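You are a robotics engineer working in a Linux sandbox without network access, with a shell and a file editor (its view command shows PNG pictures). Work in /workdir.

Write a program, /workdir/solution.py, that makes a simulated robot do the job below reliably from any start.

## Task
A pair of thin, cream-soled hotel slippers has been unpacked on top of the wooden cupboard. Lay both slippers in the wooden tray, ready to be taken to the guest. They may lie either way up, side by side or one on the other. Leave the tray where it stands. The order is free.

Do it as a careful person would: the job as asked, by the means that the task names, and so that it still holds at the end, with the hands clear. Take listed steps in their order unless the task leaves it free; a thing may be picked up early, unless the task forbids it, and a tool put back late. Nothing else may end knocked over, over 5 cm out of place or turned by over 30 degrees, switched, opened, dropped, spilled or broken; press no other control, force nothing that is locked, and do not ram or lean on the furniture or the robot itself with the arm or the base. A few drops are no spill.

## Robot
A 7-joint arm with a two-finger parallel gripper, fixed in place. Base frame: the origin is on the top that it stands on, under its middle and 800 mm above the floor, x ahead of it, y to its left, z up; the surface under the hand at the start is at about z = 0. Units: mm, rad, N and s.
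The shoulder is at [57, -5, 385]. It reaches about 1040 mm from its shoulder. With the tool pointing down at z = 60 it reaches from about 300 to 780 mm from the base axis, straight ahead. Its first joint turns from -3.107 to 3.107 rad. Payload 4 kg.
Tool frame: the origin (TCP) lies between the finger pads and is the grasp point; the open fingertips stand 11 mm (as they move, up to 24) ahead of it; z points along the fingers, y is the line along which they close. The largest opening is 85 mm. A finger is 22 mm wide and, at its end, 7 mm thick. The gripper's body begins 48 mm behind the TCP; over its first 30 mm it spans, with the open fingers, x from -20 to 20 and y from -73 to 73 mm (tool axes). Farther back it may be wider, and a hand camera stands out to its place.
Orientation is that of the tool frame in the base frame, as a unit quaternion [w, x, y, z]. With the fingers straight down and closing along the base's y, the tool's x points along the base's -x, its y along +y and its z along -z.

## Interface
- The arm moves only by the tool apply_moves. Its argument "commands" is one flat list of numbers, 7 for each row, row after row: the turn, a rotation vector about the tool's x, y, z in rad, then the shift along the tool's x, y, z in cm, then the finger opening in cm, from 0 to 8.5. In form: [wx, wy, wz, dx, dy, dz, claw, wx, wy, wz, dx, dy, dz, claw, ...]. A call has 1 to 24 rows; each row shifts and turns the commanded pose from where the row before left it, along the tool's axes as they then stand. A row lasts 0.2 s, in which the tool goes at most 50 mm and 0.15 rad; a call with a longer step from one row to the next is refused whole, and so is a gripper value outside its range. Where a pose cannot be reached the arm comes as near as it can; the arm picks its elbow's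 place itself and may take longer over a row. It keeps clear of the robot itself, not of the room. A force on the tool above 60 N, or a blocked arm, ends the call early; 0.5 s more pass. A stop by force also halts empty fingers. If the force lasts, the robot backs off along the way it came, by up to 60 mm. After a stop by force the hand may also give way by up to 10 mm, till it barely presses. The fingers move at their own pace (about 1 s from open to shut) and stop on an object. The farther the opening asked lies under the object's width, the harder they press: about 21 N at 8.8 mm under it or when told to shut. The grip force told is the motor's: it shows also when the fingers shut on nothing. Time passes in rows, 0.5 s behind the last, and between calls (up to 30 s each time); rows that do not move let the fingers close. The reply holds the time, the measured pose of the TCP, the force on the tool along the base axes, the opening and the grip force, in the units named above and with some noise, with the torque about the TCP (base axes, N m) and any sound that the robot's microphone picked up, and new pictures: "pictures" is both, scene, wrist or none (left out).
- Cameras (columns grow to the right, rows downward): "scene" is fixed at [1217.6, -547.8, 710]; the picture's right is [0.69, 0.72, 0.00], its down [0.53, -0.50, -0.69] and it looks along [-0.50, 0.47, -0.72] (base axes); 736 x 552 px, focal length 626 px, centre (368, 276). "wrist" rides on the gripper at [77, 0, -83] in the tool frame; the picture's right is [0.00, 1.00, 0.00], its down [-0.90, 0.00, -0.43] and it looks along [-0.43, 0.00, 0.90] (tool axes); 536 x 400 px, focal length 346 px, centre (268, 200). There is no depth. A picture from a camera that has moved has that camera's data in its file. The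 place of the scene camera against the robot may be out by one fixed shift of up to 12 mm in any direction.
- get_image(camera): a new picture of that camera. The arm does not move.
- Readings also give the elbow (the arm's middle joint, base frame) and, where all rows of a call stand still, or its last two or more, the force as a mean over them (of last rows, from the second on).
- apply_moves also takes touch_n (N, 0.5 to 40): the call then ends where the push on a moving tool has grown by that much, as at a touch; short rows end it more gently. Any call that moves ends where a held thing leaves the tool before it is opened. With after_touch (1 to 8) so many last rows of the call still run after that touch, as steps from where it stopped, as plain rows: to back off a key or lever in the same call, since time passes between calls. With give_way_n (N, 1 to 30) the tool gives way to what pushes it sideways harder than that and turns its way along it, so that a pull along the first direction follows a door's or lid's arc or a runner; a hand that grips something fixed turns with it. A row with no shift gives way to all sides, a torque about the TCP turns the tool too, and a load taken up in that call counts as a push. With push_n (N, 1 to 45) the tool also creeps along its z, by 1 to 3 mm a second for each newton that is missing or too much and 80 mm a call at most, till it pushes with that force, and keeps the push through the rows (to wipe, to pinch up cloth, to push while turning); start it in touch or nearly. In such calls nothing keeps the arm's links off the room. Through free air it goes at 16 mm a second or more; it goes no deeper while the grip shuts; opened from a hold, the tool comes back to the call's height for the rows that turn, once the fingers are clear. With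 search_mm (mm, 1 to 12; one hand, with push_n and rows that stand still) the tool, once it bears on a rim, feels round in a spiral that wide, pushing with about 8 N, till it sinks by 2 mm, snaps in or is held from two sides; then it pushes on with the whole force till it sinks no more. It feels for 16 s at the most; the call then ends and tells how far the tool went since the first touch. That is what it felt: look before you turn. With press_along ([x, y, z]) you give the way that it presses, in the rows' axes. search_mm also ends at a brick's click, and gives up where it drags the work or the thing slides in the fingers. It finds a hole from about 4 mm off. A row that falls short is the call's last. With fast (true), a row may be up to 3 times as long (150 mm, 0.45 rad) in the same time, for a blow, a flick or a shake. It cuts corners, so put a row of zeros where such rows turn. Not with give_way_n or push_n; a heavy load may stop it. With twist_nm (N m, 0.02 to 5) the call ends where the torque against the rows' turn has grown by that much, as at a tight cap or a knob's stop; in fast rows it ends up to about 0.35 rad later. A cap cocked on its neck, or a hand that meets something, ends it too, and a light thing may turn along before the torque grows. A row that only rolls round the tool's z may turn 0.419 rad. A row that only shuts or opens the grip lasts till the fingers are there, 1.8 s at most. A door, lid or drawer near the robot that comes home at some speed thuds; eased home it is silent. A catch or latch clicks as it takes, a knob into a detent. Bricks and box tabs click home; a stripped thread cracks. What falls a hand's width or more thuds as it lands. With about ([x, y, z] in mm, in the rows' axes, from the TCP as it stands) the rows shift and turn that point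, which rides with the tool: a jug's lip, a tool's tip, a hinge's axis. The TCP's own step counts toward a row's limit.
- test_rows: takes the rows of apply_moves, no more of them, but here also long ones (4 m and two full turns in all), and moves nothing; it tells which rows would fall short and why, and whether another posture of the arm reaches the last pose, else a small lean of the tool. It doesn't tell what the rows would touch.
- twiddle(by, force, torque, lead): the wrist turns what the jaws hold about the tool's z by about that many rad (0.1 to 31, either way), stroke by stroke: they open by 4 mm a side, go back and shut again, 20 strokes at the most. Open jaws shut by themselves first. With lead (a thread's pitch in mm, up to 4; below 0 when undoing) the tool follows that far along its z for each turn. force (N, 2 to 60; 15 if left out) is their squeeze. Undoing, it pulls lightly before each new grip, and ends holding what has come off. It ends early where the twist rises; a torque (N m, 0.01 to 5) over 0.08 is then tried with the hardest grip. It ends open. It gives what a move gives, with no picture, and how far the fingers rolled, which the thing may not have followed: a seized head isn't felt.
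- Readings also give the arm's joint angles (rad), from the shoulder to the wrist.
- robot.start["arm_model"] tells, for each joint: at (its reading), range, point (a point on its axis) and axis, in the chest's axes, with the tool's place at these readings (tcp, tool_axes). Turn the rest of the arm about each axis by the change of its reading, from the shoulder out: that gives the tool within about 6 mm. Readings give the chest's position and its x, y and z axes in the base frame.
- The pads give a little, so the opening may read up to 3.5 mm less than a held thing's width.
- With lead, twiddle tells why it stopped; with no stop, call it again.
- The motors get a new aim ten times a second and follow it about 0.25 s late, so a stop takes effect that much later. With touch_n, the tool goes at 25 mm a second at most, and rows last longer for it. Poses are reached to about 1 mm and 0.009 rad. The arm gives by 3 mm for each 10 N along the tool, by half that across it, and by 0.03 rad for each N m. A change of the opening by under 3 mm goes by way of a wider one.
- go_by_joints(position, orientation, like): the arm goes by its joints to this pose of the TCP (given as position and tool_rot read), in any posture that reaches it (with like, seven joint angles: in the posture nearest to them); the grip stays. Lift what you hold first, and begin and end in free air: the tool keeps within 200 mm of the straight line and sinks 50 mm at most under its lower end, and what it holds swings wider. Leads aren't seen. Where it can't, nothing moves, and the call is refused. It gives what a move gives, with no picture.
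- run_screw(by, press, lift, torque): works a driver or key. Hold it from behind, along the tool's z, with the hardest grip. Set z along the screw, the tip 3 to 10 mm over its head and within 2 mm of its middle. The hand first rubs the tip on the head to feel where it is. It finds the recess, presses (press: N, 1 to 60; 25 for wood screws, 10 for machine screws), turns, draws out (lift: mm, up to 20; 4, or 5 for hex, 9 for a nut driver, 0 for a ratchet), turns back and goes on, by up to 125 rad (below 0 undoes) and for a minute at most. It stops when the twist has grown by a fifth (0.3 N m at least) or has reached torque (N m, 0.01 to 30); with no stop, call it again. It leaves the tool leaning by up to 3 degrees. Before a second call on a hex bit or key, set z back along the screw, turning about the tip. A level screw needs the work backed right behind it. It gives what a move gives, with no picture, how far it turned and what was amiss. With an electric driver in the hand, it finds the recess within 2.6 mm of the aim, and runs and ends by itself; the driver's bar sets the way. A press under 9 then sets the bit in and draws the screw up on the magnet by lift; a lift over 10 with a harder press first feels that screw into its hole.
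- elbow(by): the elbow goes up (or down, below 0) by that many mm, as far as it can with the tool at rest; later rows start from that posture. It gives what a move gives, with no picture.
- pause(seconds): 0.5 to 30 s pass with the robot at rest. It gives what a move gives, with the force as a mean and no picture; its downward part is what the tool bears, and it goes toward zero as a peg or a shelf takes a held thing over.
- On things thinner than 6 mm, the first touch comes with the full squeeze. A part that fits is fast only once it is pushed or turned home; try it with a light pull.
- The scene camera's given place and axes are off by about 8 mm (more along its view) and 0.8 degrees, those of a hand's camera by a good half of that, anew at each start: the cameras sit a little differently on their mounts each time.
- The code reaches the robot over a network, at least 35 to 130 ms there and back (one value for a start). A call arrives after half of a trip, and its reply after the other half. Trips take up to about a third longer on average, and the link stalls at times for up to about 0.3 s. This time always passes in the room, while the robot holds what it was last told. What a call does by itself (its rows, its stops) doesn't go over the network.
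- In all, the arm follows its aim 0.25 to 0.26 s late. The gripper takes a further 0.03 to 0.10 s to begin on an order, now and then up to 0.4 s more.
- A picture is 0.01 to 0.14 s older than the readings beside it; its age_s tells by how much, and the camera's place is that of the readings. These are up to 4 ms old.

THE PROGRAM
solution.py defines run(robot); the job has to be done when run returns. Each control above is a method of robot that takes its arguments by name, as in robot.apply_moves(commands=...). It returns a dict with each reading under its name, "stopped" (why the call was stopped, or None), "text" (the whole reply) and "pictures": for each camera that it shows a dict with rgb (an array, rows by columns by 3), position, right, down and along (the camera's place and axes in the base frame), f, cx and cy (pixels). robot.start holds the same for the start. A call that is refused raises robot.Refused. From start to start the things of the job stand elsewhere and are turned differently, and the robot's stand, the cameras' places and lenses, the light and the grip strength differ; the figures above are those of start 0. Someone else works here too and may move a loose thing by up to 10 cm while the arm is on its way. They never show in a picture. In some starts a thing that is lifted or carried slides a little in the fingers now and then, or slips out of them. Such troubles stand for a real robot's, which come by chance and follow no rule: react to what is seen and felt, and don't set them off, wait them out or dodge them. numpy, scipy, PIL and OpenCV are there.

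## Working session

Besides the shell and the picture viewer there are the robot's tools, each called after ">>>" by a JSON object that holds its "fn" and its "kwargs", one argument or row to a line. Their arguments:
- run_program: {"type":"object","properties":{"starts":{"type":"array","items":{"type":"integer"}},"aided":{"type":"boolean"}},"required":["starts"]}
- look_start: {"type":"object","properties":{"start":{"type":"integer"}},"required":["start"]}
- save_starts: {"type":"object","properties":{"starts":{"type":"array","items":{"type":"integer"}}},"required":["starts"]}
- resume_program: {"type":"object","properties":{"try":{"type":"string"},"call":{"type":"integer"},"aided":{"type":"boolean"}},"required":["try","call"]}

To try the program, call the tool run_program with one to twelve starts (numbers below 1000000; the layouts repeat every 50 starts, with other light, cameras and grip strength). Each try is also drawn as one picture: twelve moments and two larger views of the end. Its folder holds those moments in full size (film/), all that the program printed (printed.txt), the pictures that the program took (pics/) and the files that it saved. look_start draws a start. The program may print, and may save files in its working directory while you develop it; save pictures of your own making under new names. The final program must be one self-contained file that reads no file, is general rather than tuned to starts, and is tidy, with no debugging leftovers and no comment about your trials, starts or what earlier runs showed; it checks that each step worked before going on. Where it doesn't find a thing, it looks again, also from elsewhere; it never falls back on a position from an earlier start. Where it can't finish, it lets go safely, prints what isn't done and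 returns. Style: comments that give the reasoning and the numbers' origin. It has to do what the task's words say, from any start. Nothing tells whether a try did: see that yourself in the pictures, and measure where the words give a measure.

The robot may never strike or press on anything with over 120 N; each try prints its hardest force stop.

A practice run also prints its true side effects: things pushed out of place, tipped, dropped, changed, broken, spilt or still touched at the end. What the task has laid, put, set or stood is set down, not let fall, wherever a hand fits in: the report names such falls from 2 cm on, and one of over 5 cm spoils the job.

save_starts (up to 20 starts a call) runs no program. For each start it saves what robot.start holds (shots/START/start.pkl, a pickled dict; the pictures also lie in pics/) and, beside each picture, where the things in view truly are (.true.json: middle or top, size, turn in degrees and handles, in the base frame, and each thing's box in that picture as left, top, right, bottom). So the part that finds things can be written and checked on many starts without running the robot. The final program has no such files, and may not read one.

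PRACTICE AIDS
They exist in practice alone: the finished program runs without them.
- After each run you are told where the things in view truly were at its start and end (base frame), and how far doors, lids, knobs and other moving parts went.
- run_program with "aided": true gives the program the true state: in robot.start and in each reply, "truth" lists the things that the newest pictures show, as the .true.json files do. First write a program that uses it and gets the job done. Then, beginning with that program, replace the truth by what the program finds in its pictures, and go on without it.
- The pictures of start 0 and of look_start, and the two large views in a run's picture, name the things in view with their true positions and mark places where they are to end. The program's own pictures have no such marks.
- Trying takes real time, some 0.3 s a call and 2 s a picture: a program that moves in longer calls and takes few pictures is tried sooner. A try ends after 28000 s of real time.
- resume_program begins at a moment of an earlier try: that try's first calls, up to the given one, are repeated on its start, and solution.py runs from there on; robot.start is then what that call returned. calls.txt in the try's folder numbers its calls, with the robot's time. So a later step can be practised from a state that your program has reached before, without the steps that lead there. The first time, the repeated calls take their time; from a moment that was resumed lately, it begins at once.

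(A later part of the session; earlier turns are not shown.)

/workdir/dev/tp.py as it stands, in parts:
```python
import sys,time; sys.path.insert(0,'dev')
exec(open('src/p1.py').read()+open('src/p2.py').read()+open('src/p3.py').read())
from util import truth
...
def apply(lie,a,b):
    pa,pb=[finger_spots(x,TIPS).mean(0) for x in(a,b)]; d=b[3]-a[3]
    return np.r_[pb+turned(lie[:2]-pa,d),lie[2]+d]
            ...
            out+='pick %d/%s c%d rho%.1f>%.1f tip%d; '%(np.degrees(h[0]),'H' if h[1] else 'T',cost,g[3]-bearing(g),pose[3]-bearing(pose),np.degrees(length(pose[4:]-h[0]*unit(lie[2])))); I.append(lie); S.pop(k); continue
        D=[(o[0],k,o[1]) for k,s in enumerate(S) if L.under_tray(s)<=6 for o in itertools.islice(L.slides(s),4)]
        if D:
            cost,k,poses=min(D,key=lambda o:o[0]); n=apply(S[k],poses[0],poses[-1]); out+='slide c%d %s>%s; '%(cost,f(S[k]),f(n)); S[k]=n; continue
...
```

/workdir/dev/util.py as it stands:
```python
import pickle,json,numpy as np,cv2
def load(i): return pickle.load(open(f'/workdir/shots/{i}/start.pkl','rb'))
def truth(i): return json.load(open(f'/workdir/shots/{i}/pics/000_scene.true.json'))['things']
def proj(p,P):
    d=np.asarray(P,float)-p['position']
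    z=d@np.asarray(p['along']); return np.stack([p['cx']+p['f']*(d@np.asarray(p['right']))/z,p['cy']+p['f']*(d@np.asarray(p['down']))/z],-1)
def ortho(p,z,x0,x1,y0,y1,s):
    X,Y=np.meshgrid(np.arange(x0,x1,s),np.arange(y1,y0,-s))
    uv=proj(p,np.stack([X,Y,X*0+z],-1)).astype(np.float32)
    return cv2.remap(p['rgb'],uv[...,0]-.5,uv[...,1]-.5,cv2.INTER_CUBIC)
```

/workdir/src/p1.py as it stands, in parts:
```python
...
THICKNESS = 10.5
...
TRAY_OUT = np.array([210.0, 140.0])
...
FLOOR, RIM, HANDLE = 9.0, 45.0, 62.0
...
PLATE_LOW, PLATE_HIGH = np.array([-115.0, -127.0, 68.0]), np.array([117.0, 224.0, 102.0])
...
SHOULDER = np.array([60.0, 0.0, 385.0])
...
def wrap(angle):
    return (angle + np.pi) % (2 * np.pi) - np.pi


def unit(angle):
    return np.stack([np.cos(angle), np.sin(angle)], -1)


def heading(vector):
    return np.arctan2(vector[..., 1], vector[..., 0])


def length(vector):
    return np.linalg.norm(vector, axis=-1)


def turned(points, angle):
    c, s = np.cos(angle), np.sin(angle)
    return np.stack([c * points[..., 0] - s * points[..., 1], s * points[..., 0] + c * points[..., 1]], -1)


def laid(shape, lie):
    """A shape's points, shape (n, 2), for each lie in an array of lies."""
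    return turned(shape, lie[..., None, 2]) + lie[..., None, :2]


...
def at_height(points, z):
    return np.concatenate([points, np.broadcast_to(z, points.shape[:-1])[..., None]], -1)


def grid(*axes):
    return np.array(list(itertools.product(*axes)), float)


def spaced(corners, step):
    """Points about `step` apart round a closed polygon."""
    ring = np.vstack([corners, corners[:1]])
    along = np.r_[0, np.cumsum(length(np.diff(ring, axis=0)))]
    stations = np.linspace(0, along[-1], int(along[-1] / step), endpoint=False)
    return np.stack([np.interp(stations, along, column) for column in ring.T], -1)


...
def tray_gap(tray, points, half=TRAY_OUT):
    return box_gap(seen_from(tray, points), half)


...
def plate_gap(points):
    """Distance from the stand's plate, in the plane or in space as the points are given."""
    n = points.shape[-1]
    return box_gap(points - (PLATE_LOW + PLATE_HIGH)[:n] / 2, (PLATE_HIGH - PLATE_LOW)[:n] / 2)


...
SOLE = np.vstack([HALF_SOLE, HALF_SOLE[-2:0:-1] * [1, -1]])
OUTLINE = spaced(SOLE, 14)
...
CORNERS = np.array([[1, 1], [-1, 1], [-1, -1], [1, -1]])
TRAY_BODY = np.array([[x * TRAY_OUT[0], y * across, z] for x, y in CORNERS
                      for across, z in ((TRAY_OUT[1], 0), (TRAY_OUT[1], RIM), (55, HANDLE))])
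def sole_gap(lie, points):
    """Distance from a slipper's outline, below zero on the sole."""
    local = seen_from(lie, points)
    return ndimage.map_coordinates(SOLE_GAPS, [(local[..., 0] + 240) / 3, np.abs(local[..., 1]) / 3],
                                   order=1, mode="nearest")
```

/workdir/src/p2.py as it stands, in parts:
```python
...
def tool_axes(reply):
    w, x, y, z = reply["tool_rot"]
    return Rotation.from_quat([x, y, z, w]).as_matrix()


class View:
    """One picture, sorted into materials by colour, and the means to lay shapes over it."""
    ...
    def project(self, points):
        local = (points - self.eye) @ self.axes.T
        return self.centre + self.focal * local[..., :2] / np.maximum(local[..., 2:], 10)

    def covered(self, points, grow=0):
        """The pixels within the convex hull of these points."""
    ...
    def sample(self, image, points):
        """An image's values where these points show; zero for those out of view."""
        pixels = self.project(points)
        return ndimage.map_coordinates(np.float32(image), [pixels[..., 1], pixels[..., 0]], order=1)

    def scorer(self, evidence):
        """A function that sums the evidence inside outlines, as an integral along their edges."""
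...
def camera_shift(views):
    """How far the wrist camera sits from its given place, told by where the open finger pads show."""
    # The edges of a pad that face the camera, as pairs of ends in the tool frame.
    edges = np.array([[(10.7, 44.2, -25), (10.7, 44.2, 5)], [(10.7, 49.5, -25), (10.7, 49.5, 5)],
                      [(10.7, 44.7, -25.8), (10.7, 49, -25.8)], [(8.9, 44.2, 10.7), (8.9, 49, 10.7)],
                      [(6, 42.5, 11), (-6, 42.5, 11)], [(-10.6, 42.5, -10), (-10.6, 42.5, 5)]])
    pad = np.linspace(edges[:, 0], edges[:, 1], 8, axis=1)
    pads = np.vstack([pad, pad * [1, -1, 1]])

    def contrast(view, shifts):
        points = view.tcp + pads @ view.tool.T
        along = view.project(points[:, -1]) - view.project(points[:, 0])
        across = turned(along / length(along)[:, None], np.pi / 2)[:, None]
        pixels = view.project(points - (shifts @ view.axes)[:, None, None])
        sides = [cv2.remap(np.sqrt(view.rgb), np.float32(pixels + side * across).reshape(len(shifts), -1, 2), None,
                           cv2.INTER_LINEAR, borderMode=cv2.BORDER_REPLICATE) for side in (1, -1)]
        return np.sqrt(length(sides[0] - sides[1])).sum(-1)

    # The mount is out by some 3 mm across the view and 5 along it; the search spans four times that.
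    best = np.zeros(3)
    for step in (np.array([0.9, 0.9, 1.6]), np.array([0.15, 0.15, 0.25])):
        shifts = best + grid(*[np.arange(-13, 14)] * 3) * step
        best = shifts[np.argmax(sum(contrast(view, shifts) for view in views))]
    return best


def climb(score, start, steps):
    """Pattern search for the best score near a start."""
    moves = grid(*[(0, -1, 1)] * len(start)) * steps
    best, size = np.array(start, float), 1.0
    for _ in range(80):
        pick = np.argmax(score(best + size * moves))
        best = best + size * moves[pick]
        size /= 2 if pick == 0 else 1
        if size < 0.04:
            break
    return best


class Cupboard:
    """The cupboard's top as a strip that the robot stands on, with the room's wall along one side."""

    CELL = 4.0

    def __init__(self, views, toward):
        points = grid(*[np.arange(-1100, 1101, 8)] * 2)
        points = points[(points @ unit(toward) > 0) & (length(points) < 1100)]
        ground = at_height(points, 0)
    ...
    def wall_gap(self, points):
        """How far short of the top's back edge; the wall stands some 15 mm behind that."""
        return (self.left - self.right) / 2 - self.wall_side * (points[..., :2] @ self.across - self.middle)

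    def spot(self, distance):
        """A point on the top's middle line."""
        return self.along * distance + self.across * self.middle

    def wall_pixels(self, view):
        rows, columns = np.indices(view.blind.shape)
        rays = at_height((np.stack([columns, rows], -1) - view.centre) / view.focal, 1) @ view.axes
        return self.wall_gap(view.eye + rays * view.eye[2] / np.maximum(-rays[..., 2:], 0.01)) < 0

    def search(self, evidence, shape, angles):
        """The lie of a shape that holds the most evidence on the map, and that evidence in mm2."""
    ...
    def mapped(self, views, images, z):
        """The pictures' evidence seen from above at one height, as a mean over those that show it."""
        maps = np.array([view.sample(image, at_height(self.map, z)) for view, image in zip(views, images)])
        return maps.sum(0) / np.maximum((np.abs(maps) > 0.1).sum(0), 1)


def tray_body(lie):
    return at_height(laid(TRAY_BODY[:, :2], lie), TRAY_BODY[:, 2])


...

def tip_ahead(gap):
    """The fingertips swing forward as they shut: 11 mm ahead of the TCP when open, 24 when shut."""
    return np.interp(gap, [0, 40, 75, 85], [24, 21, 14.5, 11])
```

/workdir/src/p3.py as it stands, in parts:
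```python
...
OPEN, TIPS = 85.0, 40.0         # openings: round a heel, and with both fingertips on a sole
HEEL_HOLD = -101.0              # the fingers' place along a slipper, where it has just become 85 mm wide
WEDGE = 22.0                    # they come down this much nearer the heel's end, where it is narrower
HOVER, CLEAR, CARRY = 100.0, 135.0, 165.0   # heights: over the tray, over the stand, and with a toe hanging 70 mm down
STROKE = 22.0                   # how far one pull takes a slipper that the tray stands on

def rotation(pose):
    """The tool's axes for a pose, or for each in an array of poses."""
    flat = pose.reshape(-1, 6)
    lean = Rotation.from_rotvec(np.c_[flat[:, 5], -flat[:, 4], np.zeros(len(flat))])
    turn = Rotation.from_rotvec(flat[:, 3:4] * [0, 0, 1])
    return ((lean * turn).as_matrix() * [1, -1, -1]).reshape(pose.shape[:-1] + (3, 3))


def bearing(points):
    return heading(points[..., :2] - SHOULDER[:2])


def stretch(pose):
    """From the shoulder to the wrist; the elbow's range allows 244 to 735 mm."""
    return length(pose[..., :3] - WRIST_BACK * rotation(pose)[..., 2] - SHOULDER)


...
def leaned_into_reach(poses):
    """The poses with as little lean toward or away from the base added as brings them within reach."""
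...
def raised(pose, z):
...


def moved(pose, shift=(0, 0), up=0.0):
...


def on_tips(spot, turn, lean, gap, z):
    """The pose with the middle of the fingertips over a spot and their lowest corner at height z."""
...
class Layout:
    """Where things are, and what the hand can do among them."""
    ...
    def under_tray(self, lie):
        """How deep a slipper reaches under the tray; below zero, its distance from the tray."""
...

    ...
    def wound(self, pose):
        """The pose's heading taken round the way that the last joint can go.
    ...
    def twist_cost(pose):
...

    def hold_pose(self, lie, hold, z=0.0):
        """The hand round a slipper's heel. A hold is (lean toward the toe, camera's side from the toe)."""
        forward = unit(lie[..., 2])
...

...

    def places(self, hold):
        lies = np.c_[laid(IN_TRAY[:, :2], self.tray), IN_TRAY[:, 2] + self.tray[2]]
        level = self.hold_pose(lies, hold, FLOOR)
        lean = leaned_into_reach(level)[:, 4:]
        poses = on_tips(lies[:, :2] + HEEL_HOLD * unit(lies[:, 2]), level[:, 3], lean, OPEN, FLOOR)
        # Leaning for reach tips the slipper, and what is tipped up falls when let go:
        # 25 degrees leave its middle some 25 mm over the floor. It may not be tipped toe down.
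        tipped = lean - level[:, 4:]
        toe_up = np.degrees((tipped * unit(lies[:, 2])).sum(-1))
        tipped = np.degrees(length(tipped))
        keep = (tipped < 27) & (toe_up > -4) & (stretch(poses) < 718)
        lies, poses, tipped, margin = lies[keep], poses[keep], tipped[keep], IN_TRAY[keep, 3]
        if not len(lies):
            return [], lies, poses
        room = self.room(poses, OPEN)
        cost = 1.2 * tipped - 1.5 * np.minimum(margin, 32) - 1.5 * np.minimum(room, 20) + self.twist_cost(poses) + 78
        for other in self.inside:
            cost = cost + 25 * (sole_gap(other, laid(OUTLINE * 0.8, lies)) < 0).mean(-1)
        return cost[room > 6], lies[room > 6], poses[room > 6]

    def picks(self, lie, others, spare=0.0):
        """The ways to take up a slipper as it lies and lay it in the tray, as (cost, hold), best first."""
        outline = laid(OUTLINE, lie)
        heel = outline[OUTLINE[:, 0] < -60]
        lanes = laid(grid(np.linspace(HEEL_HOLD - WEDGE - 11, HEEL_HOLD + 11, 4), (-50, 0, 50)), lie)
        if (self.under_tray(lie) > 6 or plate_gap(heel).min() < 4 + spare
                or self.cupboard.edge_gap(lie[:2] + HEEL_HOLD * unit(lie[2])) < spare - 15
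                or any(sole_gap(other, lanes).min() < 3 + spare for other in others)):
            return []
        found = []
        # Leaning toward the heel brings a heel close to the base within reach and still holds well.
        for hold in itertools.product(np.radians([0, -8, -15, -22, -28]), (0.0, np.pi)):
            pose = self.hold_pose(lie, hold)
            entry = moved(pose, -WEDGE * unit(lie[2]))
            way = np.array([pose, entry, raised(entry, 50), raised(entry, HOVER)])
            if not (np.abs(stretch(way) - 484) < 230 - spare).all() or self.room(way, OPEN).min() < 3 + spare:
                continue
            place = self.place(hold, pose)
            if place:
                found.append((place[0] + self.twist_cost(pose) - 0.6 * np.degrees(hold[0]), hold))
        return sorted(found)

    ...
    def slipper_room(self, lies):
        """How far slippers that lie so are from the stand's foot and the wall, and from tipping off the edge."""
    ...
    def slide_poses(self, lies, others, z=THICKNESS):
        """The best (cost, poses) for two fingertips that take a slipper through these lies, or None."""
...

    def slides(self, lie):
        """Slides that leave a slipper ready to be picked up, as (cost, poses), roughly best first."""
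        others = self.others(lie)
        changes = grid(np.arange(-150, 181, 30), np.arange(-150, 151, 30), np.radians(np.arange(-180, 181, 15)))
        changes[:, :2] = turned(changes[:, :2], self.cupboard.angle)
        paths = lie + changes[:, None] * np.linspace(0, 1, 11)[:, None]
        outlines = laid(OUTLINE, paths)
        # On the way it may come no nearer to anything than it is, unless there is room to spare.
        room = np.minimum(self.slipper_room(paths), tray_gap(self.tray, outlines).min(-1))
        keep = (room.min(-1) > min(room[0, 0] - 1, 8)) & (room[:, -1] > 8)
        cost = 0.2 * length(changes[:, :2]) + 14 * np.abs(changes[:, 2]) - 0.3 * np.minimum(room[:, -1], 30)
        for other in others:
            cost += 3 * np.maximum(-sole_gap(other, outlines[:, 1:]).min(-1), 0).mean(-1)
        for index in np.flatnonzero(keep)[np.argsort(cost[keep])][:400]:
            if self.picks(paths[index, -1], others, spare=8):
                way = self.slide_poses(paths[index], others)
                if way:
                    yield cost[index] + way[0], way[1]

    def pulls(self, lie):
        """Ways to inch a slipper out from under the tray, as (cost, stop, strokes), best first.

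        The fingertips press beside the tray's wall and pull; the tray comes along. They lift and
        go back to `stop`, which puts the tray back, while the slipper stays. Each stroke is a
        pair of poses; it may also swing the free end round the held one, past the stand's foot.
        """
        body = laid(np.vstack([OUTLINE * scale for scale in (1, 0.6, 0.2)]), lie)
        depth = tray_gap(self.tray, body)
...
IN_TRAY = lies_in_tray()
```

```bash
cd /workdir; python3 - <<'EOF'
s=open('src/p2.py').read()
i=s.index('def climb'); j=s.index('class Cupboard')
s=s[:i]+'''def climb(score, start, steps):
    """Pattern search for the best score near a start; a step of zero holds that figure fixed."""
    moves = grid(*[(0, -step, step) if step else (0,) for step in steps])
    best, size = np.array(start, float), 1.0
    for _ in range(80):
        pick = np.argmax(score(best + size * moves))
        best = best + size * moves[pick]
        size /= 2 if pick == 0 else 1
        if size < 0.04:
            break
    return best


'''+s[j:]
s=s.replace('''    for step in (np.array([0.9, 0.9, 1.6]), np.array([0.15, 0.15, 0.25])):
        shifts = best + grid(*[np.arange(-13, 14)] * 3) * step''','''    for count, step in ((12, [1, 1, 1.8]), (5, [0.2, 0.2, 0.3])):
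        shifts = best + grid(*[np.arange(-count, count + 1)] * 3) * step''')
i=s.index('def tray_body'); j=s.index('def tip_ahead')
s=s[:i]+'''def tray_body(lie, lift=0.0):
    return at_height(laid(TRAY_BODY[:, :2], lie), TRAY_BODY[:, 2] + lift)


def tray_evidence(view):
    """Pale things tell little: a slipper may lie in the tray as well as beside it."""
    return np.select([view.blind, view.wood, view.pale], [0, 1, -0.3], -1)


def fit_tray(views, lie, lift=0.0, steps=(4, 4, 0.02)):
    """Fit the tray's silhouette to its colour in all the pictures at once."""
    scorers = [view.scorer(tray_evidence(view)) for view in views]
    for _ in range(2):
        hulls = [cv2.convexHull(np.float32(view.project(tray_body(lie, lift))), returnPoints=False) for view in views]
        edges = [spaced(TRAY_BODY[hull.ravel()], 2) for hull in hulls]
        # The pull toward the start settles only what the pictures leave open.
        lie = climb(lambda lies: sum(score(at_height(laid(edge[:, :2], lies), edge[:, 2] + lift))
                                     for score, edge in zip(scorers, edges)) - 2 * length(lies - lie) ** 2, lie, steps)
    return lie


def find_tray(cupboard, views):
    """The tray's lie, if an eighth of it shows."""
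    evidence = cupboard.mapped(views, [tray_evidence(view) for view in views], RIM)
    lie, area = cupboard.search(evidence, CORNERS * TRAY_OUT, np.radians(np.arange(0, 180, 4)))
    return fit_tray(views, lie) if area > TRAY_OUT.prod() / 2 else None


def slipper_evidence(cupboard, view, tray, within=False):
    """Cream against all else, on the cupboard or within the tray; nothing where the view is blocked."""
    if within:
        hidden = ~view.covered(tray_body(tray))
    else:
        hidden = view.covered(tray_body(tray), 2) | cupboard.wall_pixels(view)
    return np.select([view.blind | hidden, view.cream], [0.0, 1.0], -1.0)


def sole_at(shape, states):
    """Points of a sole in space. A state is a lie, the height of the middle and the slope toward the toe."""
    level = shape * np.stack([np.cos(states[..., 4:]), np.ones_like(states[..., 4:])], -1)
    return at_height(laid(level, states), states[..., 3:4] + shape[:, 0] * np.sin(states[..., 4:]))


def fit_slipper(views, images, starts, steps):
    """The state near one of the starts in which a sole holds the most evidence."""
    scorers = [view.scorer(image) for view, image in zip(views, images)]
    edge = spaced(SOLE, 1.5)

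    def score(states):
        return sum(scorer(sole_at(edge, states)) for scorer in scorers)

    states = np.array([climb(score, start, steps) for start in starts])
    return states[np.argmax(score(states))]


def without(views, images, state):
    """The evidence with one slipper's share taken out: another may lie under it."""
    return [cv2.fillPoly(np.array(image), [np.int32(view.project(sole_at(SOLE, state)) * 16)], 0, shift=4)
            for view, image in zip(views, images)]


def find_slippers(cupboard, views, tray, within):
    """The lies of up to two slippers that lie flat, each with at least a fifth (5000 mm2) showing."""
    z = THICKNESS + (FLOOR if within else 0)
    images = [slipper_evidence(cupboard, view, tray, within) for view in views]
    found, rest, steps = [], images, (3, 3, 0.03, 0, 0)
    while len(found) < 2:
        lie, area = cupboard.search(cupboard.mapped(views, rest, z), SOLE, np.radians(np.arange(0, 360, 6)))
        if area < 5000:
            break
        # Heel and toe differ only by a taper, so both ways round are tried.
        found.append(fit_slipper(views, rest, [np.r_[lie + [0, 0, turn], z, 0] for turn in (0, np.pi)], steps))
        rest = without(views, rest, found[-1])
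    if len(found) == 2:
        for i in (0, 1):
            found[i] = fit_slipper(views, without(views, images, found[1 - i]), [found[i]], steps)
    return [state[:3] for state in found]


'''+s[j:]
open('src/p2.py','w').write(s)

s=open('src/p3.py').read()
i=s.index('    def places(self'); j=s.index('    def picks(self')
s=s[:i]+'''    def places(self, hold):
        lies = np.c_[laid(IN_TRAY[:, :2], self.tray), IN_TRAY[:, 2] + self.tray[2]]
        level = self.hold_pose(lies, hold, FLOOR)
        lean = leaned_into_reach(level)[:, 4:]
        poses = on_tips(lies[:, :2] + HEEL_HOLD * unit(lies[:, 2]), level[:, 3], lean, OPEN, FLOOR)
        # Leaning for reach tips the slipper, and what is tipped up falls when let go:
        # 25 degrees leave its middle some 25 mm over the floor. It may not be tipped toe down.
        tipped = lean - level[:, 4:]
        toe_up = np.degrees((tipped * unit(lies[:, 2])).sum(-1))
        tipped = np.degrees(length(tipped))
        keep = (tipped < 28) & (toe_up > -4) & (stretch(poses) < 718)
        lies, poses, tipped, margin = lies[keep], poses[keep], tipped[keep], IN_TRAY[keep, 3]
        if not len(lies):
            return [], lies, poses
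        # Where the knuckles would meet the rim, the hand stops a little higher.
        higher = np.clip(7 - self.room(poses, OPEN), 0, 8)
        poses[:, 2] += higher
        room = self.room(poses, OPEN)
        cost = (tipped + 2.5 * np.maximum(tipped - 12, 0) + 1.5 * np.maximum(32 - margin, 0)
                + np.maximum(20 - room, 0) + 2 * higher + self.twist_cost(poses))
        for other in self.inside:
            cost = cost + 25 * (sole_gap(other, laid(OUTLINE * 0.8, lies)) < 0).mean(-1)
        return cost[room > 6], lies[room > 6], poses[room > 6]

'''+s[j:]
s=s.replace('''        # Leaning toward the heel brings a heel close to the base within reach and still holds well.
        for hold in itertools.product(np.radians([0, -8, -15, -22, -28]), (0.0, np.pi)):''','''        for hold in HOLDS:''')
s=s.replace('''STROKE = 22.0 ''','''# Leaning toward the heel brings a heel close to the base within reach, and still holds well.
HOLDS = list(itertools.product(np.radians([0, -8, -15, -22, -28]), (0.0, np.pi)))
STROKE = 22.0 ''')
i=s.index('    def slides(self'); j=s.index('    def pulls(self')
s=s[:i]+'''    def slides(self, lie, limit=np.inf):
        """Slides that leave a slipper ready to be picked up, as (cost with the pick, poses), best first."""
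        others = self.others(lie)
        changes = grid(np.arange(-150, 211, 30), np.arange(-150, 151, 30), np.radians(np.arange(-180, 181, 15)))
        changes[:, :2] = turned(changes[:, :2], self.cupboard.angle)
        paths = lie + changes[:, None] * np.linspace(0, 1, 11)[:, None]
        outlines = laid(OUTLINE, paths)
        # On the way it may come no nearer to anything than it is, unless there is room to spare.
        room = np.minimum(self.slipper_room(paths), tray_gap(self.tray, outlines).min(-1))
        keep = (room.min(-1) > min(room[0, 0] - 1, 8)) & (room[:, -1] > 8)
        cost = 15 + 0.1 * length(changes[:, :2]) + 12 * np.abs(changes[:, 2]) + 0.3 * np.maximum(30 - room[:, -1], 0)
        for other in others:
            cost += 3 * np.maximum(-sole_gap(other, outlines[:, 1:]).min(-1), 0).mean(-1)
        least = min((place[0] for place in map(self.place, HOLDS) if place), default=np.inf)
        found = []
        for index in np.flatnonzero(keep)[np.argsort(cost[keep])][:600]:
            if cost[index] + least >= limit:
                break
            picks = self.picks(paths[index, -1], others, spare=8)
            if picks and cost[index] + picks[0][0] < limit:
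                way = self.slide_poses(paths[index], others)
                if way and cost[index] + picks[0][0] + way[0] < limit:
                    found.insert(0, (cost[index] + picks[0][0] + way[0], way[1]))
                    limit = found[0][0] - 5
        return found

'''+s[j:]
open('src/p3.py','w').write(s)
s=open('dev/tp.py').read()
s=s.replace('''        if P:
''','''        lim=min(P)[0][0]-15 if P else np.inf
        D=[(o[0],k,o[1]) for k,s in enumerate(S) if L.under_tray(s)<=6 for o in L.slides(s,lim)[:1]]
        if P and not D:
''').replace("        D=[(o[0],k,o[1]) for k,s in enumerate(S) if L.under_tray(s)<=6 for o in itertools.islice(L.slides(s),4)]\n","")
open('dev/tp.py','w').write(s)
EOF
python3 dev/tp.py 0 1 5 8 12 18 19 20 24 34 36 38 39 40 41 47
cat > src/p4.py <<'EOF'

# ---------------------------------------------------------------- moving

class Setback(Exception):
    """A step did not go as planned; the job goes on from a fresh look."""


class Arm:
    """Moves the hand through poses and checks that it gets there."""

    def __init__(self, robot):
        self.robot, self.reply, self.opening = robot, robot.start, OPEN
        # The last joint tells which way round the hand is wound.
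        self.aim = self.measured(bearing(np.array(self.reply["position"])) + self.reply["joint angles"][6])

    def measured(self, near):
        axes = tool_axes(self.reply)
        sideways = length(axes[:2, 2])
        lean = axes[:2, 2] / max(sideways, 1e-9) * np.arctan2(sideways, -axes[2, 2])
        upright = Rotation.from_rotvec([-lean[1], lean[0], 0]).apply(axes[:, 0])
        return np.r_[self.reply["position"], near + wrap(heading(upright) - near), lean]

    def take_stock(self):
        """In free air: count on from where the hand is, so that the next move makes up for what it is off."""
        self.aim = self.measured(self.aim[3])

    def steps(self, poses, stride, turn):
        """The poses after each row on the way through these; a pose given twice is a row at rest."""
        result, here = [], self.aim
        for pose in poses:
            change = pose - here
            count = int(max(length(change[:3]) / stride, length(change[3:]) / turn)) + 1
            result += list(np.linspace(here, pose, count + 1)[1:])
            here = pose
        return result

    def rows(self, steps):
        poses = np.array([self.aim, *steps])
        axes = Rotation.from_matrix(rotation(poses))
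        back = axes[:-1].inv()
        return np.c_[(back * axes[1:]).as_rotvec(), back.apply(np.diff(poses[:, :3], axis=0)) / 10,
                     np.full(len(steps), self.opening / 10)].ravel().tolist()

    def can(self, poses):
        """Whether the robot finds that it can follow these poses without meeting itself or a limit."""
        steps = self.steps(poses, 400, 0.9)
        return len(steps) > 24 or not self.robot.test_rows(commands=self.rows(steps)).get("would fall short")

    def go(self, *poses, stride=46.0, turn=0.14, holding=False, **options):
        """Returns whether a touch ended the move early; any other early end is a Setback."""
        steps = self.steps(poses, stride, turn)
        while steps:
            now, steps = steps[:24], steps[24:]
            self.reply = self.robot.apply_moves(commands=self.rows(now), **options)
            before, self.aim = self.aim, now[-1]
            stopped = self.reply["stopped"] or ""
            if stopped or "out of reach" in self.reply["text"]:
                trace("   stop:", stopped or self.reply["text"][self.reply["text"].find("out of reach"):][:150])
                self.aim = self.measured((before[3] + now[-1][3]) / 2)
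                if "touch" in stopped:
                    return True
                if "left the tool" not in stopped or holding:
                    raise Setback(stopped or "a pose was out of reach")
                # Fingertips that leave a sole count as losing it. Nothing is amiss: go on from the nearest row.
                nearest = np.argmin([length((step - self.aim) * [1, 1, 1, 100, 100, 100]) for step in now])
                steps = self.steps([now[min(nearest + 1, len(now) - 1)]], stride, turn) + now[nearest + 2:] + steps
        if holding and not self.holds():
            raise Setback("the slipper slipped out")
        return False

    def grip(self, opening):
        self.opening = opening
        self.reply = self.robot.apply_moves(commands=self.rows([self.aim]))

    def holds(self):
        """The squeeze takes a heel from 85 to about 73 mm."""
        return 58 < self.reply["finger_gap"] < 82 and self.reply["grip_force"] > 5

    def straighten(self):
        """Bring the elbow back on top if it has swung aside, where the room's wall may be."""
        if abs(self.reply["joint angles"][2]) > 0.3:
            self.reply = self.robot.elbow(by=150)
            self.take_stock()


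def view_pose(spot, height):
    """The pose that shows a spot from this height, a little above the picture's middle, clear of the fingers."""
    turn = bearing(spot)
    for lean in np.radians(np.arange(0, 50, 2.5)):
        pose = np.r_[spot + unit(turn) * height * np.tan(np.radians(20.5) - lean), height, turn, lean * unit(turn)]
        pose[:3] -= rotation(pose) @ [77, 0, -83]
        if stretch(pose) < 680:
            break
    return pose

EOF
cat > src/p5.py <<'EOF'

# ---------------------------------------------------------------- the job

class Job:
    def __init__(self, robot):
        self.robot, self.arm = robot, Arm(robot)
        self.shift, self.white = np.zeros(3), None
        self.cupboard = self.tray = None
        self.laid_down = 0
        self.failed = []

    # ---- getting about

    def open_space(self, pose, margin=135.0):
        """A pose nearby where the hand can turn right round: clear of the stand, the column and the wall."""
        pose = raised(pose, CLEAR)
        pose[:2] += unit(bearing(pose)) * max(300 - length(pose[:2] - SHOULDER[:2]), 0)
        pose[:2] -= self.cupboard.across * self.cupboard.wall_side * max(margin - self.cupboard.wall_gap(pose), 0)
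        return leaned_into_reach(pose)

    def route(self, target, margin=135.0):
        here = self.arm.aim
        way = [leaned_into_reach(raised(here, HOVER))]
        if length(target[:2] - here[:2]) > 60 or abs(target[3] - here[3]) > 0.4:
            way += [self.open_space(here, margin), self.open_space(target, margin)]
        return way + [target]

    def travel(self, target, then=(), margin=135.0):
        """Go there over everything, but only if the poses that are to follow can be reached too."""
        if not self.arm.can(self.route(target, margin) + list(then)):
            raise Setback("the arm can't get there")
        self.arm.go(*self.route(target, margin), target)
        self.arm.take_stock()

    # ---- looking

    def picture(self, camera):
        reply = self.robot.get_image(camera=camera)
        return {**self.arm.reply, **reply}

    def look(self):
        return View(self.picture("wrist"), "wrist", self.shift, self.white)

    def look_at(self, spot, height, margin=135.0):
        self.arm.go(*self.route(view_pose(spot, height), margin))
        self.arm.straighten()
        self.arm.go(view_pose(spot, height), view_pose(spot, height))
        self.arm.take_stock()
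        return self.picture("wrist")

    def get_bearings(self):
        """Find the cupboard and the tray: roughly with the fixed camera, then from above with the hand's."""
        start = self.robot.start
        scene = View(start, "scene")
        self.cupboard = Cupboard([scene], heading(scene.eye - scene.axes[2] * scene.eye[2] / scene.axes[2, 2]))
        self.tray = find_tray(self.cupboard, [scene])
        # That camera places the wall only to some 40 mm, so the first moves keep well off it.
        spots = [(self.cupboard.along * 355, 435), (self.cupboard.along * 750 if self.tray is None else self.tray[:2], 520)]
        replies = [self.look_at(spot, height, margin=190) for spot, height in spots]
        self.shift = camera_shift([View(reply, "wrist") for reply in replies])
        self.white = View(replies[0], "wrist", self.shift).white
        views = [View(reply, "wrist", self.shift, self.white) for reply in replies]
        self.cupboard = Cupboard(views, self.cupboard.angle)
        return views

    def overview(self):
        spots = [(self.cupboard.spot(355), 435), (self.tray[:2], 520)]
        spots.sort(key=lambda spot: length(spot[0] - self.arm.aim[:2]))
        return [View(self.look_at(*spot), "wrist", self.shift, self.white) for spot in spots]

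    def survey(self, views):
        """The layout in these pictures; where something is missing, more are taken along the cupboard."""
        for distance in (600, 850, 1050, 420, None):
            tray = find_tray(self.cupboard, views)
            if tray is not None:
                self.tray = tray
                outside, inside = (find_slippers(self.cupboard, views, tray, within) for within in (False, True))
                # One slipper may hide the other in the tray.
                if len(outside) + max(len(inside), self.laid_down if inside else 0) >= 2 or distance is None:
                    trace_layout(self, views, tray, outside, inside)
                    return Layout(self.cupboard, tray, outside, inside)
            if distance:
                views = views + [View(self.look_at(self.cupboard.spot(distance), 470), "wrist", self.shift, self.white)]
        return None

    def look_closely(self, layout, lie, steps):
        """The slipper's state in a picture from just over it; a Setback if it no longer lies as surveyed."""
        view = self.look()
        images = [slipper_evidence(self.cupboard, view, layout.tray)]
        for other in layout.others(lie):
            images = without([view], images, np.r_[other, THICKNESS, 0])
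        state = fit_slipper([view], images, [np.r_[lie, THICKNESS, 0]], steps)
        sole = view.sample(images[0], sole_at(np.vstack([OUTLINE * 0.85, OUTLINE * 0.4]), state))
        trace("   close", state[:2] - lie[:2], "z %.0f sole %.0f/%.0f" % (state[3], sole.sum(), np.abs(sole).sum()))
        if length(state[:2] - lie[:2]) > 30 or sole.sum() < max(0.7 * np.abs(sole).sum(), 3):
            raise Setback("the slipper is not where it was")
        return view, state

    def tray_from_afar(self):
        return find_tray(self.cupboard, [View(self.picture("scene"), "scene")])

    # ---- picking up and laying down

    def pick_and_lay(self, layout, lie, hold):
        afar = self.tray_from_afar()
        lie = self.pick(layout, lie, hold)
        self.lift(lie)
        for _ in range(3):
            place = layout.place(hold, self.arm.aim)
            if place is None:
                raise Setback("there is no way into the tray")
            _, goal, pose = place
            self.carry(hold, lie, goal, pose)
            lie, now = goal, self.tray_from_afar()
            if afar is None or now is None:
                break
            # The fixed camera tells well enough by how much someone has moved the tray meanwhile.
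            change = np.r_[now[:2] - afar[:2], wrap(2 * (now[2] - afar[2])) / 2]
            trace("   tray change", change * [1, 1, 57])
            if length(change * [1, 1, 200]) < 18:
                break
            afar, self.tray = now, layout.tray + change
            layout = Layout(self.cupboard, self.tray, [], [other + change for other in layout.inside])
        self.lay(layout, goal, pose)

    def pick(self, layout, lie, hold):
        arm, forward = self.arm, unit(lie[2])
        pose = layout.hold_pose(lie, hold)
        entry = moved(pose, -WEDGE * forward)
        self.travel(raised(entry, HOVER), then=[entry, pose])
        _, state = self.look_closely(layout, lie, (2, 2, 0, 2, 0))
        # A heel that stands up off the top is taken where it is, with the middle of the pads.
        pose = moved(pose, state[:2] - lie[:2], max(state[3] - 30, 0))
        entry = moved(pose, -WEDGE * forward)
        arm.go(raised(entry, HOVER))
        if arm.go(moved(entry, up=16), touch_n=6):
            raise Setback("the hand met something over the heel")
        arm.take_stock()
        arm.go(moved(entry, up=14), moved(entry, up=14))
        arm.go(moved(entry, up=1), stride=3.5, touch_n=6)
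        trace("   down", arm.measured(arm.aim[3])[:3] - entry[:3], arm.reply["contact_force"])
        if arm.reply["position"][2] > entry[2] + 5 and arm.reply["contact_force"][2] > 2:
            raise Setback("a finger came down on the slipper")
        # Sliding up the heel's taper centres the slipper between the fingers.
        arm.go(moved(pose, up=1), moved(pose, up=-1), stride=5)
        arm.grip(0)
        trace("   gap", arm.reply["finger_gap"], arm.reply["grip_force"], arm.reply["contact_force"])
        if not arm.holds():
            raise Setback("the fingers did not catch the heel")
        arm.go(moved(pose, up=22), stride=6, holding=True)
        return state[:3]

    def lift(self, lie):
        """Up to carrying height; a toe under the stand's plate is drawn out before it leaves the top."""
        low = raised(self.arm.aim, HOVER)
        away = unit(heading(lie[:2] - np.clip(lie[:2], PLATE_LOW[:2], PLATE_HIGH[:2])))
        short = max(20 - plate_gap(laid(OUTLINE[OUTLINE[:, 0] > 0], lie)).min(), 0)
        out = moved(low, away * short)
        self.arm.go(*leaned_into_reach([low, out, raised(out, CARRY)]), stride=22, holding=True)
        lie[:2] += away * short

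    def carry(self, hold, lie, goal, pose):
        """The slipper turns about its own middle, over the middle of the top, so a slip leaves it up here."""
        arm, cupboard = self.arm, self.cupboard
        turn = pose[3] - arm.aim[3]
        way = [lie, np.r_[goal[:2], lie[2] + turn]]
        if abs(turn) > 0.5:
            middle = cupboard.spot(np.clip((lie[:2] + goal[:2]) @ cupboard.along / 2, 430, 600))
            way[1:1] = [np.r_[middle, lie[2] + share * turn] for share in (0.1, 0.9)]
        lies = np.vstack([np.linspace(a, b, int(max(length(b[:2] - a[:2]) / 30, abs(b[2] - a[2]) / 0.13)) + 2)[1:]
                          for a, b in zip(way, way[1:])])
        forward = unit(lies[:, 2])
        poses = on_tips(lies[:, :2] + HEEL_HOLD * forward, arm.aim[3] + lies[:, 2] - lie[2], hold[0] * forward, OPEN, 0)
        poses[:, 2] = CARRY
        arm.go(*leaned_into_reach(poses), leaned_into_reach(raised(pose, CARRY)), holding=True)
        arm.take_stock()

    def lay(self, layout, goal, pose):
        arm = self.arm
        arm.go(*leaned_into_reach([raised(pose, HOVER)]), stride=25, holding=True)
        # The shut fingertips stand 4 mm farther out than the open ones that the pose is for.
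        touched = arm.go(moved(pose, up=6), stride=5, touch_n=3, holding=True)
        trace("   laid", arm.measured(arm.aim[3])[:3] - pose[:3], touched, arm.reply["contact_force"], arm.reply["finger_gap"])
        if arm.reply["position"][2] > pose[2] + 32:
            arm.go(raised(pose, HOVER), stride=20)
        if touched:
            arm.go(moved(arm.aim, up=2))
        for _ in range(3):
            low = arm.aim
            arm.grip(OPEN)
            # Backing toward the heel's narrow end frees a slipper that is wedged between the open fingers.
            back = moved(low, -14 * unit(goal[2]), 2)
            back = back if layout.room(back, OPEN) > 3 else low
            arm.go(back, moved(back, up=28), stride=7)
            arm.grip(60)
            if arm.reply["finger_gap"] < 64:
                break
            trace("   still held")
            arm.go(low, stride=5, touch_n=3)
        arm.grip(OPEN)
        self.laid_down += 1

    # ---- sliding

    def press(self, pose, force):
        """Down onto the sole, then on by what the arm gives under that force (2.3 N a mm).

        Returns the height, against the planned pose, at which the fingertips touch.
        """
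        arm = self.arm
        if not arm.go(moved(pose, up=14), touch_n=4):
            arm.take_stock()
            arm.go(moved(pose, up=-9), stride=2, touch_n=4)
        level = arm.reply["position"][2] - pose[2]
        trace("   press level %.1f" % level, arm.reply["contact_force"])
        if not -8.5 < level < 14:
            raise Setback("the fingertips did not find the sole")
        arm.go(moved(pose, up=level - force / 2.3))
        return level

    def slide(self, layout, lie, poses):
        arm = self.arm
        self.travel(leaned_into_reach(raised(poses[0], HOVER + 10)), then=poses[::2])
        self.look_closely(layout, lie, (2, 2, 0, 0, 0))
        arm.grip(TIPS)
        level = self.press(poses[0], 9)
        arm.go(*[moved(pose, up=level - 9 / 2.3) for pose in poses], stride=9, turn=0.07)
        trace("   slid", arm.reply["contact_force"], arm.measured(arm.aim[3])[:3] - arm.aim[:3])
        arm.go(moved(poses[-1], up=level + 30), stride=8)

    def pull(self, layout, lie, stop, strokes):
        arm = self.arm
        out = -unit(stop[3])
        # From here the camera looks straight down the tray's wall, whatever height that is lifted to.
        self.travel(leaned_into_reach(raised(moved(stop, 40 * out), HOVER + 30)), then=[raised(stop, HOVER), *strokes[0]])
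        view, _ = self.look_closely(layout, lie, (2, 2, 0, 0, 0))
        tray = fit_tray([view], layout.tray, layout.tray_lift, (2, 2, 0))
        change = tray[:2] - layout.tray[:2]
        trace("   tray close", change)
        if length(change) > 18:
            raise Setback("the tray is not where it was")
        arm.grip(TIPS)
        arm.go(leaned_into_reach(raised(moved(strokes[0][0], change + 5 * out), HOVER + 10)))
        level = None
        for start, end in strokes:
            start, end = moved(start, change), moved(end, change)
            if level is None:
                level = self.press(moved(start, 3 * out), 0)
            # At 16 N the fingers' hold on the sole is well over the pinch; the arm gives 8 mm sideways.
            arm.go(moved(start, out, level), moved(start, out, level - 7), moved(end, 8 * out, level - 7), stride=6)
            trace("   pulled", arm.reply["contact_force"], arm.measured(arm.aim[3])[:3] - arm.aim[:3])
            arm.go(moved(end, 4 * out, level + 7), stride=5)
            arm.go(moved(start, -4 * out, level + 7), moved(start, -4 * out, level + 7), stride=5)
            trace("   back", arm.reply["contact_force"])
            arm.go(moved(start, 2 * out, level + 7))
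        arm.go(moved(arm.aim, 6 * out))

    # ---- deciding

    def options(self, layout):
        """What can be done next, as (step, slipper, details), the most direct first."""
        picks = sorted(((cost, hold, i) for i, lie in enumerate(layout.outside)
                        for cost, hold in layout.picks(lie, layout.others(lie))))
        free = [lie for lie in layout.outside if layout.under_tray(lie) <= 6]

        def slides(limit):
            found = [(cost, lie, poses) for lie in free for cost, poses in layout.slides(lie, limit)]
            return [(self.slide, lie, (poses,)) for _, lie, poses in sorted(found, key=lambda option: option[0])]

        if picks:
            yield from slides(picks[0][0] - 15)
            yield from ((self.pick_and_lay, layout.outside[i], (hold,)) for _, hold, i in picks)
        yield from slides(np.inf)
        pulls = [(*option, lie) for lie in layout.outside if layout.under_tray(lie) > 0 for option in layout.pulls(lie)]
        for _, stop, strokes, lie in sorted(pulls, key=lambda option: option[0]):
            yield self.pull, lie, (stop, strokes)

    def advance(self, layout):
        """Do the first step that the arm can reach and that has not failed twice on the slipper as it lies."""
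        for step, lie, details in itertools.islice(self.options(layout), 40):
            mark = np.r_[lie * [1, 1, 100], 100 * np.ravel(details[0])[:6]]
            if sum(name == step.__name__ and length(mark - old) < 2500 and length(mark[:3] - old[:3]) < 15
                   for name, old in self.failed) >= 2:
                continue
            trace(step.__name__, lie * [1, 1, 57.3], np.ravel(details[0])[:6] * 1.0)
            before = self.arm.aim
            try:
                step(layout, lie, *details)
            except Setback as setback:
                print(f"{step.__name__}: {setback}")
                if self.arm.aim is before:
                    continue
                self.failed.append((step.__name__, mark))
            self.withdraw()
            return True
        return False

    def withdraw(self):
        arm = self.arm
        if arm.opening == 0:
            if arm.holds():
                arm.go(np.r_[arm.aim[:2], 15, arm.aim[3:]], stride=5, touch_n=3)
            arm.grip(OPEN)
        arm.go(leaned_into_reach(raised(arm.aim, HOVER + 10)), stride=25)
        arm.take_stock()
        if arm.opening != OPEN:
            arm.grip(OPEN)

    def run(self):
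        layout = self.survey(self.get_bearings())
        for _ in range(24):
            if layout is None or not layout.outside or not self.advance(layout):
                break
            layout = self.survey(self.overview())
        if layout is None:
            print("Not done: the tray was not found.")
        elif layout.outside:
            print(f"Not done: {len(layout.outside)} slipper(s) still outside the tray.")
        else:
            print("Both slippers lie in the tray.")


def run(robot):
    Job(robot).run()
EOF
cat > src/dbg.py <<'EOF'


np.set_printoptions(precision=1, suppress=True, linewidth=200)
LOG = []
def trace(*a):
    print(*a)
def trace_layout(job, views, tray, outside, inside):
    f = lambda l: '(%.0f %.0f %.0f)' % (l[0], l[1], np.degrees(wrap(l[2])))
    print('t %.0f q' % job.arm.reply['t'], np.array(job.arm.reply['joint angles']), 'tray', f(tray), 'out', *map(f, outside), 'in', *map(f, inside))
    LOG.append(0)
    ims = []
    for v in views[:2]:
        im = np.uint8(255 * (v.rgb / 255) ** .7).copy()
        cv2.polylines(im, [cv2.convexHull(np.int32(v.project(tray_body(tray))))], True, (255, 255, 0), 1)
        for S, z in ((outside, 10.5), (inside, 19.5)):
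            for s in S:
                cv2.polylines(im, [np.int32(v.project(at_height(laid(SOLE, s), z)) * 16)], True, (255, 0, 255), 1, shift=4)
        ims.append(im)
    cv2.imwrite('s%02d.jpg' % len(LOG), np.hstack(ims)[:, :, ::-1])
EOF
cat > dev/mk.sh <<'EOF'
cd /workdir; cat src/p1.py src/p2.py src/p3.py src/p4.py src/p5.py src/dbg.py $1 > solution.py; python3 -c "import ast;ast.parse(open('solution.py').read())"
EOF
sh dev/mk.sh; grep -h -B1 -A3 "fall short" runs/*/printed.txt | head -20
```

```text
1138
0: pick 0/H c26 rho-0.2>2.0 tip7; slide c56 (300 -80 8)>(420 -110 8); pick 0/T c29 rho0.6>-0.6 tip0;  16s
1: pick 0/T c53 rho2.9>0.4 tip9; slide c59 (350 -30 8)>(440 -30 8); pick 0/T c35 rho0.3>0.1 tip9;  15s
5: pick 0/H c28 rho-0.2>-2.3 tip0; slide c53 (300 -80 8)>(390 -80 8); pick -8/T c29 rho0.5>0.1 tip0;  15s
8: pull1 c24 x3 sw0; pick 0/H c9 rho-0.4>0.9 tip0; pull0 c37 x3 sw4; slide c93 (234 -63 27)>(294 86 72); pick -28/H c32 rho-1.9>-1.5 tip0;  20s
12: pick 0/T c59 rho2.9>-0.1 tip10; slide c63 (350 -30 8)>(440 -30 8); pick 0/T c39 rho0.3>-0.2 tip12;  17s
18: pick 0/H c24 rho-0.3>2.0 tip4; slide c69 (300 -30 8)>(450 -30 8); pick 0/T c35 rho0.3>-0.8 tip6;  19s
19: pick 0/H c44 rho-0.2>2.6 tip6; slide c52 (350 -30 8)>(440 -30 8); pick 0/T c28 rho0.3>0.2 tip4;  15s
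20: slide c47 (350 -80 8)>(410 -110 8); pick 0/T c25 rho0.6>-0.1 tip10; pick 0/T c76 rho3.0>-0.2 tip12;  22s
24: pick 0/T c56 rho2.8>0.3 tip12; slide c69 (30 350 98)>(30 440 98); pick 0/T c45 rho0.1>0.2 tip13;  13s
34: pick 0/H c107 rho-0.1>2.1 tip27; slide c146 (350 -80 8)>(410 -110 8); pick 0/T c124 rho0.6>-1.4 tip27;  14s
36: pull0 c50 x3 sw0; pull0 c24 x3 sw0; slide c113 (197 -104 15)>(227 -74 105); pick 0/H c11 rho-0.6>-0.2 tip0; pull0 c65 x3 sw-4; pull0 c34 x3 sw0; pull0 c8 x1 sw0; pick 0/H c18 rho-0.6>0.1 tip0;  23s
38: pick 0/H c28 rho-0.3>-2.2 tip3; slide c66 (300 -30 8)>(450 -30 8); pick 0/T c32 rho0.3>0.7 tip4;  12s
39: pick 0/H c44 rho-0.2>2.3 tip12; slide c64 (350 -30 8)>(440 -30 8); pick 0/T c40 rho0.3>-0.3 tip8;  9s
40: slide c96 (168 95 136)>(138 184 -178); pick 0/H c7 rho-0.8>-0.2 tip0; pull0 c24 x3 sw0; slide c65 (258 17 27)>(318 -12 87); pick 0/T c22 rho1.9>0.2 tip0;  16s
41: pick 0/H c99 rho-0.2>2.2 tip25; slide c127 (350 -30 8)>(440 -30 8); pick 0/T c103 rho0.3>-0.6 tip25;  14s
47: slide c59 (258 -35 11)>(288 -65 -3); pick -28/T c25 rho0.4>-0.6 tip0; slide c71 (191 103 158)>(251 13 128); pick 0/H c17 rho-0.6>-0.7 tip0;  20s
     S heel[201. -40.   5.] toe[ 433. -122.    6.] T[654.0, 98.0, 13.0] 0.0 S heel[469. 117.   4.] toe[224. 106.   8.]
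{'stopped': None, 'text': 'would fall short: row 2 (row 2: joint 7 at its end (1 is at the shoulder); short by 2.0 mm and 1.571 rad; another posture of the arm reaches the last pose)', 'would fall short': 'row 2 (row 2: joint 7 at its end (1 is at the shoulder); short by 2.0 mm and 1.571 rad; another posture of the arm reaches the last pose)', 'truth': [{'name': 'grey-edged slipper', 'centre': [328.0, -85.0, 6.0], 'corners': [[446.0, -85.0, 6.0], [212.0, -9.0, 5.0], [190.0, -71.0, 5.0], [420.0, -160.0, 6.0]], 'top_z': 11.0}, {'name': 'tea tray', 'top': [654.0, 98.0, 13.0], 'size': [388.0, 248.0], 'yaw': 0.0}, {'name': 'grey-edged slipper', 'centre': [335.0, 111.0, 6.0], 'corners': [[470.0, 84.0, 4.0], [468.0, 150.0, 4.0], [222.0, 146.0, 7.0], [225.0, 67.0, 8.0]], 'top_z': 12.0}, {'name': 'wooden tray', 'centre': [654.0, 98.0, 35.0], 'size': [420.0, 280.0, 62.0], 'yaw': 0.0, 'tilt': 1, 'foot_top_z': [0.0, 69.0], 'handles': [[450.0, 98.0, 63.0], [859.0, 98.0, 56.0]]}], 'pictures': {}}
overlap 25.042967985631414 [422. 115.   4.]
go t 8.5 p [411.5 114.   89.3] psi-0.00 F [-0.1, -0.7, -0.6] gap 40.9 gf 0.1 elb [318, 115, 699] q [0.4, 0.7, 0.2, 2.1, -0.4, 0.3, 0.0] 
go t 9.5 p [411.  115.6  44.6] psi-0.00 F [-0.3, 0.2, -0.2] gap 40.9 gf 0.1 elb [355, 116, 663] q [0.4, 0.8, 0.1, 2.1, -0.4, 0.2, 0.1] 
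--
     S heel[193. -56.   5.] toe[436. -18.   6.] T[600.0, 39.0, 13.0] 104.0 S heel[461. 150.   4.] toe[220. 105.   8.]
{'stopped': None, 'text': 'would fall short: row 2 (row 2: joint 7 at its end (1 is at the shoulder); short by 2.0 mm and 1.571 rad; another posture of the arm reaches the last pose)', 'would fall short': 'row 2 (row 2: joint 7 at its end (1 is at the shoulder); short by 2.0 mm and 1.571 rad; another posture of the arm reaches the last pose)', 'truth': [{'name': 'grey-edged slipper', 'centre': [326.0, -36.0, 6.0], 'corners': [[442.0, -58.0, 6.0], [430.0, 21.0, 6.0], [188.0, -24.0, 5.0], [198.0, -89.0, 5.0]], 'top_z': 11.0}, {'name': 'tea tray', 'top': [600.0, 39.0, 13.0], 'size': [388.0, 248.0], 'yaw': 104.0}, {'name': 'grey-edged slipper', 'centre': [329.0, 125.0, 6.0], 'corners': [[467.0, 117.0, 4.0], [455.0, 182.0, 4.0], [212.0, 144.0, 7.0], [227.0, 66.0, 8.0]], 'top_z': 12.0}, {'name': 'wooden tray', 'centre': [600.0, 39.0, 35.0], 'size': [420.0, 280.0, 62.0], 'yaw': 104.0, 'tilt': 2, 'foot_top_z': [0.0, 69.0], 'handles': [[649.0, -160.0, 60.0], [552.0, 238.0, 60.0]]}], 'pictures': {}}
overlap 31.965370416338658 [407.9 139.7   4. ]
go t 8.4 p [398.6 138.9  87.7] psi0.24 F [0.1, 0.6, 0.6] gap 40.8 gf 0.0 elb [322, 98, 700] q [0.4, 0.7, -0.0, 2.1, 0.0, 0.3, -0.2] 
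go t 9.4 p [398.6 136.9  45.8] psi0.25 F [0.1, -0.1, 0.2] gap 40.8 gf 0.1 elb [354, 107, 666] q [0.4, 0.8, -0.0, 2.1, 0.0, 0.2, -0.2] 
```

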